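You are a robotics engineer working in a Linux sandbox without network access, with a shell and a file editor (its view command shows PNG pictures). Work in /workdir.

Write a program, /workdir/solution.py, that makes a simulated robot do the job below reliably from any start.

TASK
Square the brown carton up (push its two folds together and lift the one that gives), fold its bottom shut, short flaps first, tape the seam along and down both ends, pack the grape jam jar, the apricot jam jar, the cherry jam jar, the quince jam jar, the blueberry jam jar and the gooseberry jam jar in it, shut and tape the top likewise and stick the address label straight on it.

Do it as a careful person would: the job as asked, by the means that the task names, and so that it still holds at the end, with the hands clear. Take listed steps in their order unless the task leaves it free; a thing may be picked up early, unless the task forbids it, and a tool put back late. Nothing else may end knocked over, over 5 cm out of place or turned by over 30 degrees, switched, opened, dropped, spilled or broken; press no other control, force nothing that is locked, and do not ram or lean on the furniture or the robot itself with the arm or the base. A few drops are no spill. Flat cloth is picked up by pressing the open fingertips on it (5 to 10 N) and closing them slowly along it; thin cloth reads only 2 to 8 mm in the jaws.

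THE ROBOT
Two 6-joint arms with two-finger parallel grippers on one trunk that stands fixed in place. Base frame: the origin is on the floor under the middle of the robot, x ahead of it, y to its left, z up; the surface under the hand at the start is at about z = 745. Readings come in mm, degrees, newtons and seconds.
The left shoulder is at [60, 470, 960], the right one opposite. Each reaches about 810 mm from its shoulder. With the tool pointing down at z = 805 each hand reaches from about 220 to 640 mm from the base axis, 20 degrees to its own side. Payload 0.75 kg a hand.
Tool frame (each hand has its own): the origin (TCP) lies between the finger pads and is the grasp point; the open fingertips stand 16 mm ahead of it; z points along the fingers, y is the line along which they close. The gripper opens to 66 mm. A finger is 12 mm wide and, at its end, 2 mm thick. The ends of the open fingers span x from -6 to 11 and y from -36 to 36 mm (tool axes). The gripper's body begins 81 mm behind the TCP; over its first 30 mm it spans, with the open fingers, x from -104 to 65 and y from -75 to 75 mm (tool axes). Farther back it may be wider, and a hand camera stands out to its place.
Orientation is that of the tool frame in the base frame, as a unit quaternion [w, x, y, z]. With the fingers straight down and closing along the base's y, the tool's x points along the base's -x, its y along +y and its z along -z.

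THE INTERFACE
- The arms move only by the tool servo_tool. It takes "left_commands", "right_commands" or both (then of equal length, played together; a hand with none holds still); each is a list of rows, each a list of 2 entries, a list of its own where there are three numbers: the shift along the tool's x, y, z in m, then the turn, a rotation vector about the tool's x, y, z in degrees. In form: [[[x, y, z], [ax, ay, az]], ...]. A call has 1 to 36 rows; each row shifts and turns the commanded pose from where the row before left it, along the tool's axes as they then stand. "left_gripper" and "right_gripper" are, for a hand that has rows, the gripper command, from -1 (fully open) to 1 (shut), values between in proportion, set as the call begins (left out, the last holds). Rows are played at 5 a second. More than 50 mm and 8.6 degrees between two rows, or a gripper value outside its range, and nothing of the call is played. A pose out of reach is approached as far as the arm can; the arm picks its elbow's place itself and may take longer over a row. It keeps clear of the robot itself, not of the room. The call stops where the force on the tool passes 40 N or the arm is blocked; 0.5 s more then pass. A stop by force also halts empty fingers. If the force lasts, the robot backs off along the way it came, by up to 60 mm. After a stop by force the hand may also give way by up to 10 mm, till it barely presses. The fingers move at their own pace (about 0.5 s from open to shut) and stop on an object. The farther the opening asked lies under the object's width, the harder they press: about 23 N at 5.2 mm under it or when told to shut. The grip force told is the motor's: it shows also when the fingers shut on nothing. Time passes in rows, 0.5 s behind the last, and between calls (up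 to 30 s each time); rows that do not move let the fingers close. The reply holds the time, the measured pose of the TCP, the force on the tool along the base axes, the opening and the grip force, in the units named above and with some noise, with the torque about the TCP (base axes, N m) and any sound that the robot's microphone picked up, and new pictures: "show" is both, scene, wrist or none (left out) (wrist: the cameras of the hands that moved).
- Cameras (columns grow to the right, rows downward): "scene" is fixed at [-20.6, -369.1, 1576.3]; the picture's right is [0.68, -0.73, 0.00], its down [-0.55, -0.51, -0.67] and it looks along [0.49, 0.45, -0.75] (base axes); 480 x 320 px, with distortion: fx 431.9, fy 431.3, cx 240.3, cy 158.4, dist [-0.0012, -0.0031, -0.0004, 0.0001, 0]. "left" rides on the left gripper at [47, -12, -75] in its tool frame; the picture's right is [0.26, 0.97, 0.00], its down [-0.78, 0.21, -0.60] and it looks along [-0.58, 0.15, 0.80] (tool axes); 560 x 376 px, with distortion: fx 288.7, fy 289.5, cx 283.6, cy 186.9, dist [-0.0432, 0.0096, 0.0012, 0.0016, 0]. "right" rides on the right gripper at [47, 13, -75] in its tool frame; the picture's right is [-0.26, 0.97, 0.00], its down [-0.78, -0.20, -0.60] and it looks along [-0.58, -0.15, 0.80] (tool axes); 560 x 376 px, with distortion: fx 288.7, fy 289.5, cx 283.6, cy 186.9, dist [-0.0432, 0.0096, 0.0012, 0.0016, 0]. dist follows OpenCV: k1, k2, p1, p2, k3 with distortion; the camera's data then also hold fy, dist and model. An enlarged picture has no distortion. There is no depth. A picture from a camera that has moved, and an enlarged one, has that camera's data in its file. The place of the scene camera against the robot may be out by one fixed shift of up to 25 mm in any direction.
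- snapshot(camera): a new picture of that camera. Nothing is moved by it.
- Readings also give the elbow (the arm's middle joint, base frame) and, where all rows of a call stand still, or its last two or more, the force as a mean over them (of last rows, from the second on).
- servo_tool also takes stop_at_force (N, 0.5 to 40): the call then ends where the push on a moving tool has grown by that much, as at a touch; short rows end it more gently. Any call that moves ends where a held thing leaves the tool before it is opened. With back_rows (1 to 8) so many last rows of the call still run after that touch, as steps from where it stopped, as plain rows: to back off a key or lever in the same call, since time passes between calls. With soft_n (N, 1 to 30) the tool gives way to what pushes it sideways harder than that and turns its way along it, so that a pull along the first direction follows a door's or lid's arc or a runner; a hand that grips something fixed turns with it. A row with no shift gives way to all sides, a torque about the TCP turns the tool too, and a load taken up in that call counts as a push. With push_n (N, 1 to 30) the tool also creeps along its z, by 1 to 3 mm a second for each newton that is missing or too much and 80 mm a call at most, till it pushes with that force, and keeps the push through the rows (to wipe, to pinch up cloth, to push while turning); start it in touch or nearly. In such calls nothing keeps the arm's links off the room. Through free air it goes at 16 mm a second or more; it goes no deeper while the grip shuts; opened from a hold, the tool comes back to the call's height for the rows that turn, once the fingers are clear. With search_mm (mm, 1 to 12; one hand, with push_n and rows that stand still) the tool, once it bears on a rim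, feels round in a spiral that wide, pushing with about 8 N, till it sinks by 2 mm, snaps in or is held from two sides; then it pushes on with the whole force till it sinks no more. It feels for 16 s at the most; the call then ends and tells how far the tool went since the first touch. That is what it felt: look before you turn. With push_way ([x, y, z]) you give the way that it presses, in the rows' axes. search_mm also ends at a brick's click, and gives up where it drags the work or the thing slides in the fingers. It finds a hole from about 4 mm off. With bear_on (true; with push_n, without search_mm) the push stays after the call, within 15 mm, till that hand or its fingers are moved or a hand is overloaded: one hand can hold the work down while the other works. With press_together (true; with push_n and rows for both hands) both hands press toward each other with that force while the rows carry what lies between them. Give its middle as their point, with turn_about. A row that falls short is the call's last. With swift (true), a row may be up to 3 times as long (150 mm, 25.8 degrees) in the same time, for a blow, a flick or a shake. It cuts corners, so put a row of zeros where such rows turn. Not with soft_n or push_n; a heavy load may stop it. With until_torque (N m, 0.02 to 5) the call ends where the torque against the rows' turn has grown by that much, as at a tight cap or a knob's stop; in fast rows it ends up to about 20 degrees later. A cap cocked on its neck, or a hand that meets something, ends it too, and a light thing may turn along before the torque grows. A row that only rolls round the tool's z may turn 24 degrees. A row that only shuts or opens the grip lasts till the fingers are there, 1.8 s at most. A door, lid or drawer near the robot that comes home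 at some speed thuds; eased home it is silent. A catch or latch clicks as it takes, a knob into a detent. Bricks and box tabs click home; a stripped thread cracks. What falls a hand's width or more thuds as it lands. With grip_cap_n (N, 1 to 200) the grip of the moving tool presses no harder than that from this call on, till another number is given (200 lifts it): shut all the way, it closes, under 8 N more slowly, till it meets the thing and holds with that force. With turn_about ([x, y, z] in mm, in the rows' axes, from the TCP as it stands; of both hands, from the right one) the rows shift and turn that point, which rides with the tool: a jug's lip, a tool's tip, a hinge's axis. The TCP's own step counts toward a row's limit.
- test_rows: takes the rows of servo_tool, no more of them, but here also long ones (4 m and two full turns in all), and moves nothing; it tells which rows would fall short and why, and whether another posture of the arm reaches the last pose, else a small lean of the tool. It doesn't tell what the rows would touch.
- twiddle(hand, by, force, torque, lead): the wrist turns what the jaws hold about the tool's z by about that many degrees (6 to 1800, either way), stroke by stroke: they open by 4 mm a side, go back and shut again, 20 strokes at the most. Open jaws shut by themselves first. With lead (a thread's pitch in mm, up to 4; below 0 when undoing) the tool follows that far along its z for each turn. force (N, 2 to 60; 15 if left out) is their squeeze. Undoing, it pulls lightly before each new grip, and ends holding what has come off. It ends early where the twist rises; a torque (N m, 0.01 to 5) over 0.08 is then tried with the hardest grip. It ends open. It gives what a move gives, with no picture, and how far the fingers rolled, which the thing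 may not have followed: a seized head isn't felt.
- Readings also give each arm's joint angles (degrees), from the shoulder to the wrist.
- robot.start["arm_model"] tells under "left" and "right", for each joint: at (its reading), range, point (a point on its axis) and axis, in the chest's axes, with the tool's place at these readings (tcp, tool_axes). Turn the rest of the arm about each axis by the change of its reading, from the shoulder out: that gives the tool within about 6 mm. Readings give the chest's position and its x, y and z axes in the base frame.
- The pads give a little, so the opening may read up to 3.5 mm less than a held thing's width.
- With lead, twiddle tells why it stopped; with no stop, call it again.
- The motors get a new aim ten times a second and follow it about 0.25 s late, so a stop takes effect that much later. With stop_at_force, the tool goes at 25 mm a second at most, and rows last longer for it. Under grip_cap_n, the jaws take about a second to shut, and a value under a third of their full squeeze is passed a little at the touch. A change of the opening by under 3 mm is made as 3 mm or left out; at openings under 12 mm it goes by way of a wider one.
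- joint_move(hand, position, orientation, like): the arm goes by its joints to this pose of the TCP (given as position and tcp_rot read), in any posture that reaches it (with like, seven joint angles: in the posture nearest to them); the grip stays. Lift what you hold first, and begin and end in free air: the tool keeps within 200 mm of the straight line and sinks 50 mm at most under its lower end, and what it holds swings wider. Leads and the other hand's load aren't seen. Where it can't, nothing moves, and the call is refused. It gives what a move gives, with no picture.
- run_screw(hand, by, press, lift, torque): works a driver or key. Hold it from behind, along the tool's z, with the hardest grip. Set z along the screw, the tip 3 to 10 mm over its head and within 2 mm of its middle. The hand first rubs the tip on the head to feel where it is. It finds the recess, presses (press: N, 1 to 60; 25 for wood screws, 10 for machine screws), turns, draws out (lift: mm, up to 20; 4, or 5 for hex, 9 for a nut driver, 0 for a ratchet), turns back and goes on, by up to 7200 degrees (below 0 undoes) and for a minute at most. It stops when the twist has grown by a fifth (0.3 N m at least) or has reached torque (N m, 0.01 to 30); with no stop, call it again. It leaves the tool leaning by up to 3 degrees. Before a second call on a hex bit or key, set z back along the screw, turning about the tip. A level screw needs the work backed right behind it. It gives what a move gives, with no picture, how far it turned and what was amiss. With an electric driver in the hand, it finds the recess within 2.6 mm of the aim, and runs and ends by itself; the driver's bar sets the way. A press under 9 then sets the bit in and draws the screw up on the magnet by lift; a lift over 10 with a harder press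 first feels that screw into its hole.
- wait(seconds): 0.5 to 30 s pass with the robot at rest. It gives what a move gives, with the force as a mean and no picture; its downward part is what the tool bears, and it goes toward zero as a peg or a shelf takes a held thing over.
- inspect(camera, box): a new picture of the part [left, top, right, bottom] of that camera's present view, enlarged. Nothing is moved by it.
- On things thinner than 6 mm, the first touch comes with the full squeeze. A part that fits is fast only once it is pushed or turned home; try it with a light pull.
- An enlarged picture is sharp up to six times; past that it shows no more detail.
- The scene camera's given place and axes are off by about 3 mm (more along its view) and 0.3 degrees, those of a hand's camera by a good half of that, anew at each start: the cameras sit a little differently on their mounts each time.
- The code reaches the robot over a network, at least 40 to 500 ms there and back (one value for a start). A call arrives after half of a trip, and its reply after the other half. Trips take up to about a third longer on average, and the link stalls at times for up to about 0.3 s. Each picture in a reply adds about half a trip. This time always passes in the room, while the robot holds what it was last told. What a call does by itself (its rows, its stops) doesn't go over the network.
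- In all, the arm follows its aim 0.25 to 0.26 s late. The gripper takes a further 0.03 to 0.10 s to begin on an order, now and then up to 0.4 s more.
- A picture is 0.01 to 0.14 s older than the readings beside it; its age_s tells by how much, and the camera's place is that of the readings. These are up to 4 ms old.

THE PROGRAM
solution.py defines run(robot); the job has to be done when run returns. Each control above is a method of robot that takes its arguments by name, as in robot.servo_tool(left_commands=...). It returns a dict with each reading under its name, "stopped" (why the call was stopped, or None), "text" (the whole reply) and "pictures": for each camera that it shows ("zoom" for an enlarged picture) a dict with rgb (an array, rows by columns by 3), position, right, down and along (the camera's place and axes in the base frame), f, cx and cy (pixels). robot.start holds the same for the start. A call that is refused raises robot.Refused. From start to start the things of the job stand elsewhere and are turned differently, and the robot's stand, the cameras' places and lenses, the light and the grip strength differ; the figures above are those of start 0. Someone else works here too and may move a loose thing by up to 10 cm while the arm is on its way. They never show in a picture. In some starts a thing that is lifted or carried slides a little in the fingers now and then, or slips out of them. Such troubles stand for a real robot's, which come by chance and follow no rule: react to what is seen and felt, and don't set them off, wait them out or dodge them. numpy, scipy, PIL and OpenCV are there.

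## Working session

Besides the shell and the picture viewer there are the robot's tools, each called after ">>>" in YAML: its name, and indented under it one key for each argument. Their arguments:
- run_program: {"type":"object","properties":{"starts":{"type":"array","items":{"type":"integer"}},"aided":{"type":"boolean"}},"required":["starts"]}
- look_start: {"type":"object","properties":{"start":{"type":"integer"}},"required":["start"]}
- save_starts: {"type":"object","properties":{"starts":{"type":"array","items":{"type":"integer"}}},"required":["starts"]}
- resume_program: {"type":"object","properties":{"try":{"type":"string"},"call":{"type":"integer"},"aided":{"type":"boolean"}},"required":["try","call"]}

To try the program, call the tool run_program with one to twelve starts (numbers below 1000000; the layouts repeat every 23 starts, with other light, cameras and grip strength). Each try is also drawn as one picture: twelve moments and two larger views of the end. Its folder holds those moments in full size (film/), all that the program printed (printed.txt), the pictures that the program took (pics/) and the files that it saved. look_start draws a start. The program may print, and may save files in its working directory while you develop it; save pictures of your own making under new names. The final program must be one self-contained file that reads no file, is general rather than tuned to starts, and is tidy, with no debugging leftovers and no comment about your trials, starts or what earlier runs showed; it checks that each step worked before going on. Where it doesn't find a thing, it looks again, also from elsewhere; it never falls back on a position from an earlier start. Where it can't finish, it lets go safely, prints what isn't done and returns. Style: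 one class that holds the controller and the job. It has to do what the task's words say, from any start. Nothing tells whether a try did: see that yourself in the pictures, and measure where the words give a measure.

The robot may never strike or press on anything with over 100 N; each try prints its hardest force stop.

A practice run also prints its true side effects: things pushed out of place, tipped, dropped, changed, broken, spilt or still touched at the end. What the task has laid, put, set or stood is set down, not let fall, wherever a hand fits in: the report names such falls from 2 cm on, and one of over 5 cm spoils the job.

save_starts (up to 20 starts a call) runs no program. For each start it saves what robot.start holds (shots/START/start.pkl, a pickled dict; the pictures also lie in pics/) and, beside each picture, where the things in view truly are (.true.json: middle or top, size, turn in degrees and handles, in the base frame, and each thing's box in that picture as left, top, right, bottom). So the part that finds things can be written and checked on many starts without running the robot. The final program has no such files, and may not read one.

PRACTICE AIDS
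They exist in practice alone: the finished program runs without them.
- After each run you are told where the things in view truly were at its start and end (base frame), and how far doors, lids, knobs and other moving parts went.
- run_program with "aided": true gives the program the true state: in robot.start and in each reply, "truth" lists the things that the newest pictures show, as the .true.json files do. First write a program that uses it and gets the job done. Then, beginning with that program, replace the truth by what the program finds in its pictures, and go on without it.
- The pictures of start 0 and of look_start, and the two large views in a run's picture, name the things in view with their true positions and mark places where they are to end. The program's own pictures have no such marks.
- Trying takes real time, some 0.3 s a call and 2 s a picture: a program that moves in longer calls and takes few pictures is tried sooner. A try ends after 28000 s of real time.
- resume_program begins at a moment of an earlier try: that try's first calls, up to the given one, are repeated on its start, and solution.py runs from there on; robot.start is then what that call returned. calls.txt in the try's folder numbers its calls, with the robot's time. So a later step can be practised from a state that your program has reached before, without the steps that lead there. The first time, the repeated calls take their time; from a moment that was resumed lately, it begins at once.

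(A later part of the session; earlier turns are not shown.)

```bash
cd /workdir && ls && wc -l p*.py dev2.py && cat p5_job.py
```

```text
__pycache__
cal.pkl
cal10.py
cal11.py
cal12.py
cal8.py
cal9.py
chk.py
chk2.py
core.py
des.py
dev.py
dev2.py
dry.py
drysum.sh
gun.py
lay.py
lg.sh
m1.py
m2.py
m3.py
m4.py
mk.sh
mont.py
old
p1_geo.py
p2_img.py
p3_ctl.py
p4_vis.py
p5_job.py
pics
probe.py
runs
savecal.py
shots
show.sh
sk.py
solution.py
st.py
start0
t1.py
v
  476 p1_geo.py
   83 p2_img.py
  277 p3_ctl.py
   87 p4_vis.py
  617 p5_job.py
    9 probe.py
  189 dev2.py
 1738 total

    # ------------------------------------------------------------------ setting the carton up

    def site(self, points, x, y, enough=40):
        """A place near this one where the points, given round the origin, keep well clear of everything."""
        places = [vec(x + dx, y + dy, 0) for dx in range(-10, 21, 5) for dy in range(-60, 61, 5)]
        return max(places, key=lambda place: min(gaps(points + place, self.fixed()).min(), enough)
                   - 0.2 * np.linalg.norm(place - vec(x, y, 0)))[:2]

    def at_work(self, state):
        """The carton upright where both hands and the tape gun have room to work on it."""
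        state = changed(state, 0, WORK_YAW, 0)
        M, K = carton_pose(state)
        gun = block((-135, -32, 0), (140, 32, 60), M, K)
        return changed(state, self.site(np.r_[outline(state), skin([gun])], 335, 5, 14))

    def opening(self, state):
        """The hand that hooks the flat in this state, its poses and the pinning hand's, and how well all that suits."""
        value, side = gaps(outline(state), self.fixed()).min() + 4, 1 if state[1] > 0 else -1
        if value < 0:
            return None, None, None, value - 50
        hooks, pins = HANDS[::side]
        hook, hook_room = self.choose(hooks, partial(hooking, side), product((-35, -15), (45, 55, 65)),
                                      [(state, 0, 10), (state, 0), (state, 40), (state, 90)])
        pin, pin_room = self.choose(pins, partial(pinning, side, state), product((0, -15, 15, -30, 30), (1, -1)),
                                    [(145, 30), (140, 0), (100, 0)], width=0)
        return side, hook, pin, min(value, hook_room, pin_room, self.standing_up(changed(state, skew=39))[1])

    def lay_out(self):
        """Slide the flat to where both hands can work on it, its folds near and far."""
        places = [changed(self.box, vec(x, side * y) + 170 * heading(side * yaw)[:2], side * yaw)
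                  for x, y, yaw, side in product((198, 212), range(15, 96, 10), (0, 5, 10), (1, -1))]
        places.sort(key=lambda state: abs(abs(state[1]) - 55) + 3 * abs(abs(state[2]) - 4) + abs(state[0] - 368)
                    + 0.3 * abs(state[1] - self.box[1]))
        goal, value = best(places, lambda state: self.opening(state)[-1], enough=8)
        self.note("GOAL", goal[:3], round(value))
        for _ in range(7):
            if abs(wrap(self.box[2])) < 20 and self.opening(self.box)[-1] > min(3, value - 3):
                return
            self.slide(goal)
        raise RuntimeError("the flat carton won't slide into place")

    def way_to_slide(self, goal):
        """Search for a way to slide the flat to the goal; gives the first grip on it and the states that it passes."""
        start, cell = self.box, vec(14, 14, 8)
        target = np.r_[goal[:2] - start[:2], wrap(goal[2] - start[2])] / cell
        grips = [(facing, left, right) for facing in (0, 90, 180, 270) for left in range(-70, 136, 34)
                 for right in (left, left - 34, left + 34) if max(abs(left), abs(right)) < (136 if facing % 180 else 75)]

        def state(node):
            return start + np.r_[cell * node, np.zeros(10)]

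        @cache
        def free(node):
            return gaps(outline(state(node)), self.fixed()).min()

        @cache
        def fits(node, hand, facing, along):
            return self.suits(hand, [squeezing(hand, facing, along, state(node), 6)])[0]

        def room(node, grip):
            if free(node) < min(3, free((0, 0, 0))) or sin(state(node)[2] + grip[0]) < 0.1:
                return -99
            return min(max(free(node), 0), *[fits(node, hand, grip[0], along) for hand, along in zip(HANDS, grip[1:])])

        queue, seen = [(0, 0, (((0, 0, 0), grip),)) for grip in grips], set()
        while queue and len(seen) < 30000:
            _, cost, way = heappop(queue)
            node, grip = way[-1]
            if way[-1] in seen or seen.add(way[-1]) or room(node, grip) < -4:
                continue
            if abs(node - target).max() <= 0.5:
                leg = [state(node) for node, _ in takewhile(lambda part: part[1] == way[0][1], way)]
                self.note("WAY", len(seen), round(cost), [(state(n)[:3].round().tolist(), g) for (n, g), (_, h) in zip(way, way[1:] + ((0, 0),)) if g != h])
                return way[0][1], leg[1:-1] + [goal] if len(leg) == len(way) else leg[1:]
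            cost += max(0, 8 - room(node, grip)) / 3 + abs(grip[1] - grip[2]) / 200
            moves = [(tuple(a + b for a, b in zip(node, by)), grip, np.linalg.norm(by))
                     for by in product((-1, 0, 1), repeat=3)]
            for near, other, length in moves + [(node, other, 6) for other in grips if node != (0, 0, 0)]:
                heappush(queue, (cost + length + 3 * np.linalg.norm(near - target), cost + length, (*way, (near, other))))
        raise RuntimeError("the hands have no room round the flat carton")

    def slide(self, goal):
        """Squeeze the flat between both hands, and slide it as far toward the goal as one grip allows."""
        start, (grip, path) = self.box, self.way_to_slide(goal)
        hands = {hand: partial(squeezing, hand, grip[0], along) for hand, along in zip(HANDS, grip[1:])}
        self.go_both(hands, [(start, 10, 40), (path[-1],)])
        self.confirm()

        def squeeze(state, force):
            return {hand: SIDE[hand] * force * heading(state[2] + grip[0]) for hand in HANDS}

        self.move_both(hands, (start, 9, 12), (start, 9), grip=66, step=8)
        self.move_both(hands, (start, -2), step=2, pushes=squeeze(start, 7))
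        self.move_both(hands, *[(state, -2) for state in path], step=8, pushes=squeeze(path[-1], 7))
        self.move_both(hands, (path[-1], 8), step=3, pushes=squeeze(start, 0))
        self.move_both(hands, (path[-1], 15, 50))
        self.find_carton(path[-1], start)

    def open_up(self):
        """Pin the flat's lower side down, push the far fold against the pin and lift it."""
        self.lay_out()
        flat, (_, u, v) = self.box, ground(self.box)
        side, hooking_at, pin = self.opening(flat)[:3]
        (hooks, pins), pull, hook = HANDS[::side], unit(u + 0.28 * side * v), partial(hooking_at, flat)
        self.go(pins, pin(145, 30), pin(100, 0))
        self.go(hooks, moved(hook(0, 10), 40 * EZ), hook(90))
        self.confirm()
        self.move(pins, pin(140, 8), grip=0)
        self.move(pins, pin(140, -7), step=2)
        level = self.lag(pins)[2] - 7
        self.note("table", round(level, 1))
        self.move(pins, pin(140, level + 5.5), pin(126, level + 5.5), step=2)
        self.settle(pins, 1)
        self.move(pins, pin(114, level + 5.5), pin(111, level + 3), pin(108, level - 1), step=2)
        self.note("landed", round(self.lag(pins)[2] - 1, 1))
        self.move(pins, pin(108, level + 2), push=-10 * EZ)
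        self.track([self.view(hooks)], [flat])
        hook = partial(hooking_at, self.box)
        self.move(hooks, moved(hook(0, 10), 12 * EZ), hook(0, 10), step=4, grip=66)
        self.move(hooks, hook(0), step=3, push=-4 * pull)
        self.move(hooks, hook(6), hook(12), step=4)
        self.note_state()
        self.move(pins, pin(100, level + 2), step=3, push=4 * side * v - 10 * EZ)
        self.play({hand: [self.aim(hand)] * 3 for hand in HANDS}, pushes={pins: 5 * pull - 25 * EZ, hooks: -10 * pull})
        self.move(hooks, hook(18, 0, 136), hook(25, 0, 136), step=4)
        self.note_state()
        self.move(hooks, *[hook(angle, 3, 130) for angle in range(30, 91, 5)], step=12)
        self.note_state()
        self.move(hooks, *[hook(angle, 3, 130) for angle in range(85, 34, -5)], hook(35, 25), step=15, push=0 * EZ)
        self.move(pins, pin(100, level + 10), pin(145, 30), push=0 * EZ)
        self.find_carton(changed(flat, flat[:2] - 15 * u[:2], skew=39), flat)
        if self.box[4] < 20:
            raise RuntimeError("the carton stays flat")

    def standing_up(self, lying):
        """The right hand's poses that stand the lying tube up with its folds left and right, and how well they suit."""
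        upright = [changed(lying, 0, 90 - diagonal(skew)[1], 0, skew) for skew in (lying[4], 90, 135)]
        end = changed(upright[0], self.site(outline(*upright), 345, 40))
        option, value = best(product((-65, -80), (0, -15, 15), (25, 35), (1, -1)),
                             lambda o: self.suits("right", carrying(lying, end, 90, 2, *o))[0])
        return (option and carrying(lying, end, 90, 2, *option), end), value

    def carry(self, hand, poses, end):
        """Take the carton by a flap and set it down in another state."""
        if not poses:
            raise RuntimeError(f"the {hand} hand can't reach the flap")
        self.go(hand, *poses)
        self.confirm()
        self.move(hand, poses[1], step=15, grip=66)
        if not 0.8 < self.grip(hand, 0) < 9:
            raise RuntimeError("the jaws missed the flap")
        self.move(hand, *poses[2:-2])
        self.move(hand, poses[-2], step=3)
        self.note_state()
        self.grip(hand, 30)
        self.move(hand, poses[-1])
        self.find_carton(end)

    def stand_up(self):
        self.carry("right", *self.standing_up(self.box)[0])

    def turn_to(self, place, yaw):
        """Lift the upright carton a little by a long flap, and set it down at this place and yaw."""
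        start = self.box
        turn = wrap(2 * (yaw - start[2])) / 2
        options = [(hand, changed(start, place, start[2] + turn), 35, flap, along, 0, 0, roll)
                   for along in (0, -40, 40) for hand in HANDS for flap in (2, 0) for roll in (1, -1)]
        (hand, *option), _ = best(options, lambda o: self.suits(o[0], carrying(start, *o[1:]))[0])
        self.carry(hand, carrying(start, *option), option[0])

    def square_up(self):
        """Squeeze the two folds toward each other, farther each time, until the tube springs back square."""
        farthest = 142
        for _ in range(4):
            if self.box[4] > 85:
                return
            if abs(wrap(2 * (self.box[2] + diagonal(self.box[4])[1] - 90))) > 12:
                self.turn_to(self.box[:2], 90 - diagonal(self.box[4])[1])
            place, skew = self.box[:2], self.box[4]
            hands = {hand: partial(cradling, hand, place) for hand in HANDS}
            self.go_both(hands, [(skew, 70), (skew,), (150,)])
            self.confirm()
            self.move_both(hands, (skew, 5), grip=26, step=15)
            self.move_both(hands, *[(angle, -4) for angle in np.linspace(skew, farthest, 12)], step=10)
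            self.note_state()
            self.call("wait", seconds=6)
            self.move_both(hands, *[(angle,) for angle in np.linspace(farthest, 80, 7)], (80, 40), step=10)
            self.find_carton(changed(self.box, yaw=90 - diagonal(90)[1], skew=90))
            farthest = farthest + 5
        raise RuntimeError("the carton won't stay square")

    def centre(self):
        """Set the open carton where both hands and the tape gun have room."""
        for _ in range(3):
            place = self.at_work(self.box)[:2]
            if np.linalg.norm(self.box[:2] - place) < 10 and abs(wrap(2 * (self.box[2] - WORK_YAW))) < 4:
                return
            self.turn_to(place, WORK_YAW)

    # ------------------------------------------------------------------ flaps

    def upright(self):
        """The upright carton's middle, and the ways along it (away from the robot) and across it."""
        if abs(wrap(self.box[2] - WORK_YAW)) > 90:
            self.box = np.r_[self.box[:2], wrap(self.box[2] + 180), self.box[3:5],
                             np.roll(self.box[5:].reshape(2, 4), 2, 1).ravel()]
        return carton_pose(self.box)[0], *ground(self.box)[1:]

    def start_short_flap(self, flap):
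        """Take an upright short flap in the jaws and roll it inward; unlike a push, that doesn't shift the carton."""
        self.upright()
        first, blocks = self.box[5 + flap], self.fixed() + plates(self.box)[4:7:2]

        def rolling(hand, along, lean, roll, angle, back=0):
            return backed(pinching(self.box, flap, angle, 25, along, lean, roll), back)

        def score(option):
            poses = [rolling(*option, *key) for key in ((first, 70), (first,), (25,), (48,))]
            return self.suits(option[0], poses, blocks, 30)[0]

        option, value = best(product(HANDS[::2 - flap], (0, 15, -15), (0, 10, -10, 20, -20), (1, -1)), score, 6)
        self.note("START", option, round(value))
        hand, roll = option[0], partial(rolling, *option)
        self.go(hand, roll(first, 70), roll(48))
        self.confirm()
        self.move(hand, roll(first), step=15, grip=44)
        self.grip(hand, 0)
        self.move(hand, *map(roll, np.linspace(first, 48, 10)), push=-6 * EZ)
        self.note_state()
        self.move(hand, *map(roll, (40, 32, 24)), push=0 * EZ)
        self.grip(hand, 30)
        self.move(hand, roll(22, 75))
        self.find_carton(changed(self.box, upper=np.where(np.arange(4) == flap, 24, self.box[5:9])), self.box)

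    def crease_short_flaps(self, deepest):
        """Fold each short flap in beyond level while the other hand backs the carton, and let it spring back."""
        for flap in (1, 3):
            self.upright()
            if self.box[5 + flap] < 15:
                self.start_short_flap(flap)
        M, u, _ = self.upright()
        first = {"left": self.box[8], "right": self.box[6]}
        options = list(product((20, 30), (0, 10, -10, 20, -20, 30, -30), (1, -1)))
        hands = {hand: self.plan(hand, partial(folding, M, -SIDE[hand] * u, False, 44, 0), options,
                                 [(first[hand], 95, 18), (0, 15), (45, 50), (90, 50), (deepest, 50)]) for hand in HANDS}
        for hand in HANDS:
            self.go(hand, hands[hand](first[hand], 95, 18), hands[hand](90, 50))
        self.confirm()
        self.play({hand: line(self.aim(hand), [hands[hand](first[hand], 55, out) for out in (18, 4)], 12)
                   for hand in HANDS}, dict.fromkeys(HANDS, 44))
        for hand in HANDS:
            sweep = [hands[hand](angle, 54) for angle in np.linspace(first[hand], deepest, 9)]
            self.move(hand, *sweep, *sweep[:1:-1], step=12)
        self.move_both(hands, (20, 95, 10))
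        self.find_carton(changed(self.box, upper=(self.box[5], 55, self.box[7], 55)))
        if min(self.box[6], self.box[8]) < 30:
            raise RuntimeError("a short flap stays up")

    def hold_short_flaps(self):
< truncated lines 313-362 >
...t(90, 50))
        self.move("right", right(0, 60, 20), step=12, grip=0)
        self.move("right", *[right(angle, 61) for angle in (0, 8, 15, 22, 30)], step=8)
        self.move("right", right(45, 50), right(60, 50), right(75, 52, 0, -45), right(92, 48, 0, -45),
                  step=8, push=-10 * EZ)
        self.note_state()
        astride = partial(creeping, M, -v, -15, 50, left.args[-1], lean=0)
        self.move("left", astride(78, 55), step=12, push=0 * EZ)
        self.move("left", moved(astride(90, 72), 10 * EZ), step=4, grip=66)
        self.move("left", astride(90, 72), step=4, push=-25 * EZ)
        self.move("right", right(60, 55, 0, -45), right(20, 90, 20, -45), step=12, push=0 * EZ)
        self.find_carton(changed(self.box, upper=SHUT), hands=["right"])
        if self.box[5:9].min() < 80:
            raise RuntimeError("a flap has sprung open")

    # ------------------------------------------------------------------ tape

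    def holding_gun(self, place, axes, spot=np.zeros(3)):
        """The right hand's pose that has this spot of the gun at the place, and the gun's axes so."""
        point, R = self.grasp
        return place + axes @ (point - spot), axes @ R

    def take_gun(self):
        """Take the tape gun by its handle, and see how it sits in the jaws."""
        self.grasp = vec(48, 0, -7), down(0, -34)
        self.find_gun()
        pose = self.holding_gun(*self.gun)
        self.go("right", backed(pose, 70), pose)
        self.move("right", backed(pose, 35), grip=56)
        self.confirm_gun()
        self.settle("right", 1.5)
        self.move("right", pose, step=10)
        if not 14 < self.grip("right", 0) < 28:
            raise RuntimeError("the jaws missed the tape gun")
        self.things.pop("gun")
        self.carry_gun()
        self.shift("right", 30 * EZ, step=6)
        self.shift("right", 110 * EZ)
        self.see_grasp()

    def carry_gun(self):
        point, R = self.grasp
        self.load["right"] = GUN_MASS, (GUN_CENTRE - point) @ R, (skin(GUN, 30) - point) @ R

    def put_gun(self):
        pose = self.holding_gun(*self.gun_home)
        self.go("right", moved(pose, 110 * EZ), pose)
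        self.move("right", moved(pose, 20 * EZ))
        self.move("right", pose, step=4)
        self.load["right"] = NO_LOAD
        self.move("right", pose, pose, pose)
        self.grip("right", 56)
        self.move("right", moved(backed(pose, 60), 20 * EZ))
        self.lay_gun(*self.gun_home)

    def lay_gun(self, place, axes):
        self.gun = place, axes
        self.things["gun"] = [(place + axes @ middle, axes, half) for middle, _, half in GUN]

    def run_tape(self):
        """Roll tape up the far wall, along the seam and down the near wall, and cut it there."""
        M, u, v = self.upright()
        top, spot = M + (HINGE[0] + BOARD / 2) * EZ, (ROLLER - self.grasp[0]) @ self.grasp[1]
        heard = []

        def at(along, height, tilt):
            return self.holding_gun(top + along * u + height * EZ, gun_axes(u, tilt), ROLLER)

        def roll(*keys, step=6, push=None):
            heard.append(self.move("right", *[at(*key) for key in keys], step=step, turn=3, about=spot,
                                   push=None if push is None else push[0] * u + push[1] * EZ))
            self.note_roller(top, u)

        self.go("right", at(135, 50, -19), at(135, -40, -19), at(0, 12, -25), at(-115, -50, -50))
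        roll((135, -40, -19), step=15)
        roll((121, -40, -19), (116, -40, -19), step=3)
        top += self.bear("right", -7 * u, spot)
        roll((116, -10, -19), step=5)
        roll((116, 4, -19), (109, 16, -19), step=4, push=(-1, 0))
        roll((92, 17, -19), (92, 12, -19), step=4, push=(0, 0))
        top += self.bear("right", -12 * EZ, spot)
        roll((50, 12, -19), step=8)
        self.hold_aside(M, u, v)
        roll((-40, 12, -25), (-95, 12, -40), step=10)
        roll((-108, 12, -45), step=4, push=(-2, -8))
        roll((-122, 8, -48), (-126, -4, -51), step=4, push=(0, 0))
        roll((-122, -14, -55), (-116, -14, -55), step=2)
        top += self.bear("right", 6 * u, spot)
        roll((-116, -35, -55), step=5)
        roll((-114, -42, -53), step=3, push=(8, 0))
        roll((-114, -42, -48), (-114, -42, -36))
        roll((-126, -38, -36), push=(0, 0))
        roll((-136, -10, -36), (-140, 30, -30))
        self.note("heard", heard)
        self.shift("left", 60 * EZ, push=0 * EZ)

    def hold_aside(self, M, u, v):
        """The left hand leaves the seam and holds the carton down beside it."""
        def pressing(roll, height):
            return tips_at(M + 52 * v - 15 * u + (HINGE[0] + 5 + height) * EZ, frame(slant(-v, 45), y=roll * u))

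        side = self.plan("left", pressing, [(1,), (-1,)], [(50,), (0,)])
        self.move("left", *[moved(self.aim("left"), by) for by in (15 * EZ, 60 * EZ - 30 * u + 60 * v)],
                  step=12, push=0 * EZ)
        self.go("left", side(50), side(0))
        self.move("left", side(0), step=8)
        self.move("left", side(-1), side(-1), push=-25 * EZ)

    def close_end(self, empty):
        self.shut_flaps(empty)
        self.mark("shut%d" % empty)
        self.tape_end()

    def tape_end(self):
        self.take_gun()
        self.run_tape()
        self.put_gun()
        self.find_carton()

    # ------------------------------------------------------------------ turning over

    def righting(self, lying):
        """A hand and its poses that stand the carton from its side on its shut end, and how well they suit."""
        end, walls = self.at_work(lying), plates(lying)[:4]

        def score(option):
            poses = carrying(lying, end, 5, 2, 0, *option[1:])
            return min(self.suits(option[0], poses, width=50)[0], self.suits(option[0], poses[:2], walls, 50)[0] + 10)

        option, value = best(product(HANDS, (30, 15, 0, -15, -30), (30, 22), (1, -1)), score)
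        self.note("righting", option, round(value))
        return option and (option[0], carrying(lying, end, 5, 2, 0, *option[1:]), end), value

    def tip_over(self):
        """Lift the carton by its end walls near an upper edge, and lay it on its side as it swings round."""
        M, _, v = self.upright()
        yaw, corner = self.box[2], M - 56 * v + 34 * EZ

        def lying(x, y, turned):
            return carton(x, y, turned, 90, 180 - self.box[4], lower=SHUT)

        def keys(x, y, turned):
            end, across = vec(x, y, TABLE + 129.5) + 34 * heading(turned + 90), heading(turned + 90)
            return [(corner + 40 * EZ, yaw, -25, 15), (corner, yaw, -25, 8), (corner, yaw, -25, 0),
                    (corner + 25 * EZ, yaw, -25, 0), (end - 80 * across + 80 * EZ, turned, -25, 0)] + [
                (end - 80 * (1 - t) * across + 80 * (1 - t**1.6) * EZ, turned, 15 - 25 * t, 0)
                for t in np.linspace(0, 1, 7)] + [(end, turned, -10, 4), (end + 50 * EZ, turned, -20, 20)]

        def planned(*place):
            return {hand: self.choose(hand, partial(tipping, hand), [(1,), (-1,)], keys(*place)) for hand in HANDS}

        def score(place):
            value = gaps(outline(lying(*place)), self.fixed()).min()
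            if value > 0:
                value = min(value, *[found[1] for found in planned(*place).values()])
            return min(value, self.righting(lying(*place))[1]) if value > 0 else value - 20

        places = sorted(product((380, 365, 395), range(5, 86, 20), (-60, -50, -70)),
                        key=lambda place: abs(place[0] - 380) + abs(place[1] - M[1] - 5) + 2 * abs(place[2] + 60))
        place, value = best(places, score, enough=6)
        self.note("TIP", place, round(value))
        hands, path = {hand: found[0] for hand, found in planned(*place).items()}, keys(*place)
        self.go_both(hands, path)
        self.confirm()
        for first, last, step, force in ((1, 2, 12, 0), (2, 3, 2, 7), (3, 4, 6, 7), (4, 5, 10, 7), (5, 12, 10, 7),
                                         (12, 13, 1, 0), (13, 14, 12, 0)):
            self.move_both(hands, *path[first:last], step=step, grip=66,
                           pushes={hand: -SIDE[hand] * force * heading(path[first][1]) for hand in HANDS})
            self.note_state()
        self.find_carton(lying(*place), self.box)
        if self.box[3] < 45:
            raise RuntimeError("the carton hasn't tipped")

    def right_up(self):
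        found, value = self.righting(self.box)
        if value < -8:
            raise RuntimeError("no hand reaches the lying carton's flap")
        self.carry(*found)

    # ------------------------------------------------------------------ packing

    def spread_flaps(self):
        """Bend the short flaps outward, to make room for the hand."""
        self.upright()

        def rolling(flap, lean, roll, angle, back=0):
            return backed(pinching(self.box, flap, angle, 29, 0, lean, roll), back)

        hands = {hand: self.plan(hand, partial(rolling, 2 - SIDE[hand]), product((0, -15, 15, -30, 30), (1, -1)),
                                 [(0, 60), (0,), (-25,), (-55,), (-30, 50)]) for hand in HANDS}
        self.go_both(hands, [(0, 60), (-55,)])
        self.confirm()
        self.move_both(hands, (0,), grip=44)
        self.move_both(hands, (0,), (0,), (0,), grip=0)
        self.move_both(hands, *[(-angle,) for angle in range(5, 56, 5)], pushes=dict.fromkeys(HANDS, -3 * EZ))
        self.move_both(hands, *[(-angle,) for angle in range(50, 29, -5)], pushes=dict.fromkeys(HANDS, 0 * EZ))
        self.move_both(hands, (-30,), (-30,), grip=30)
        self.move_both(hands, (-30, 55))
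        self.find_carton(changed(self.box, upper=(0, -27, 0, -27)))

    def pack(self, name):
        """Lift a jar off its board and stand it in its place in the carton."""
        along, across = SLOTS[JARS.index(name)]
        self.find_jar(name)
        others = self.fixed(name)

        def slot(height):
            M, u, v = self.upright()
            R = rot(u, 10 * across) @ rot(v, -11 * along) @ frame(-EZ, x=-across * v)
            place = M + 62 * along * u + 31 * across * v
            return tips_at(vec(*place[:2], TABLE + (7.5 if along else 3.5) + JAR_HEIGHT - 14 + height), R)

        def jar(turn, height):
            return tips_at(vec(*self.jars[name], LID_LEVEL - 14 + height), rot(EZ, turn) @ slot(0)[1])

        def poses(turn):
            return [jar(turn, 45), jar(turn, 0), jar(turn, 170), slot(170), slot(0)]

        turn, _ = best(sorted(range(-170, 181, 10), key=abs), lambda turn: self.suits("left", poses(turn), others)[0], 6)
        self.go("left", *poses(turn))
        self.grip("left", 66)
        self.confirm_jar(name)
        self.move("left", jar(turn, 20))
        self.settle("left")
        self.move("left", jar(turn, 0), step=8)
        if not 40 < self.grip("left", 0) < 56:
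            raise RuntimeError(f"the jaws missed the {name} jam jar")
        self.things.pop(name)
        self.load["left"] = 0.15, vec(0, 0, 30), NO_LOAD[2]
        self.move("left", jar(turn, 20), step=8)
        self.move("left", jar(turn, 170), slot(170), step=30)
        self.track([self.view("right")], [self.box])
        self.move("left", slot(110))
        self.settle("left")
        self.move("left", slot(15), step=12)
        self.move("left", slot(-2), step=4)
        self.load["left"] = NO_LOAD
        self.grip("left", 57)
        self.move("left", slot(150), step=15)
        self.note_jars()

    # ------------------------------------------------------------------ label

    def stick_label(self):
        """Peel the label off its feeder, lay it along the carton's top and wipe it down."""
        M, u, v = self.upright()
        line_of_label = M + (HINGE[0] + BOARD / 2) * EZ - 25 * v
        self.find_label()
        middle, way = self.label

        def taking(turn, roll, along, height):
            R = frame(slant(rot(EZ, turn) @ way, 65), x=roll * np.cross(EZ, way))
            return tips_at(middle + (along - LABEL_LENGTH / 2) * way + height * EZ, R)

        def laying(turn, roll, along, height):
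            R = rot(v, 5) @ rot(EZ, yaw_of(u) - yaw_of(way)) @ taking(turn, roll, 0, 0)[1]
            return tips_at(line_of_label + along * u + height * EZ, R)

        def wiping(roll, along, height):
            return tips_at(line_of_label + along * u + (height + 2) * EZ, frame(slant(-v, 30), y=roll * v))

        def score(option):
            poses = [taking(*option, *key) for key in ((-40, 15), (13, 0), (25, 95))]
            return min(self.suits("right", poses, self.fixed("feeder") + plates(self.box), 30)[0],
                       self.suits("right", [laying(*option, -18, 110), laying(*option, -85, 30)], width=30)[0])

        option, value = best(product((30, 15, 0, 45, -15, 60), (1, -1)), score)
        self.note("LABEL", option, round(value))
        take, lay = partial(taking, *option), partial(laying, *option)
        wipe = self.plan("left", wiping, [(1,), (-1,)], [(50, 90), (45, 0), (-50, 0)], width=0)
        self.go("right", take(-40, 15), take(13, 0), take(25, 95))
        self.move("right", take(-15, 3), step=10, grip=26)
        self.confirm_label()
        self.settle("right")
        self.move("right", take(13, 0), step=6)
        self.grip("right", 0)
        self.move("right", take(13, 15), take(16, 35), take(22, 60), take(25, 95), step=5)
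        self.note_label()
        self.go("left", wipe(50, 110), wipe(45, 0), wipe(-50, 0))
        self.go("right", lay(-18, 110), lay(-41, 24))
        self.move("right", lay(-18, 80))
        self.move("right", *[lay(*key) for key in ((-18, 62), (-27, 50), (-36, 36), (-41, 24))], step=5)
        self.move("left", wipe(45, 12), grip=0)
        self.move("left", wipe(45, -1), step=4, push=-8 * EZ)
        self.move("left", wipe(10, -1), step=8)
        self.grip("right", 14)
        self.move("right", lay(-55, 22), lay(-85, 35), step=5)
        self.shift("right", 60 * EZ - 80 * EY)
        self.move("left", wipe(-50, -1), step=8)
        self.shift("left", 100 * EZ, push=0 * EZ)
        self.note_label()

    # ------------------------------------------------------------------ the job

    def steps(self):
        return [("finding the things", self.find_things),
                ("opening the carton", self.open_up),
                ("standing it up", self.stand_up),
                ("squaring it", self.square_up),
                ("placing it", self.centre),
                ("shutting and taping its bottom", partial(self.close_end, True)),
                ("laying it on its side", self.tip_over),
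                ("turning it over", self.right_up),
                ("placing it for packing", self.centre),
                ("spreading its flaps", self.spread_flaps),
                *[(f"packing the {name} jam jar", partial(self.pack, name)) for name in JARS],
                ("shutting and taping its top", partial(self.close_end, False)),
                ("sticking the label on", self.stick_label)]
```

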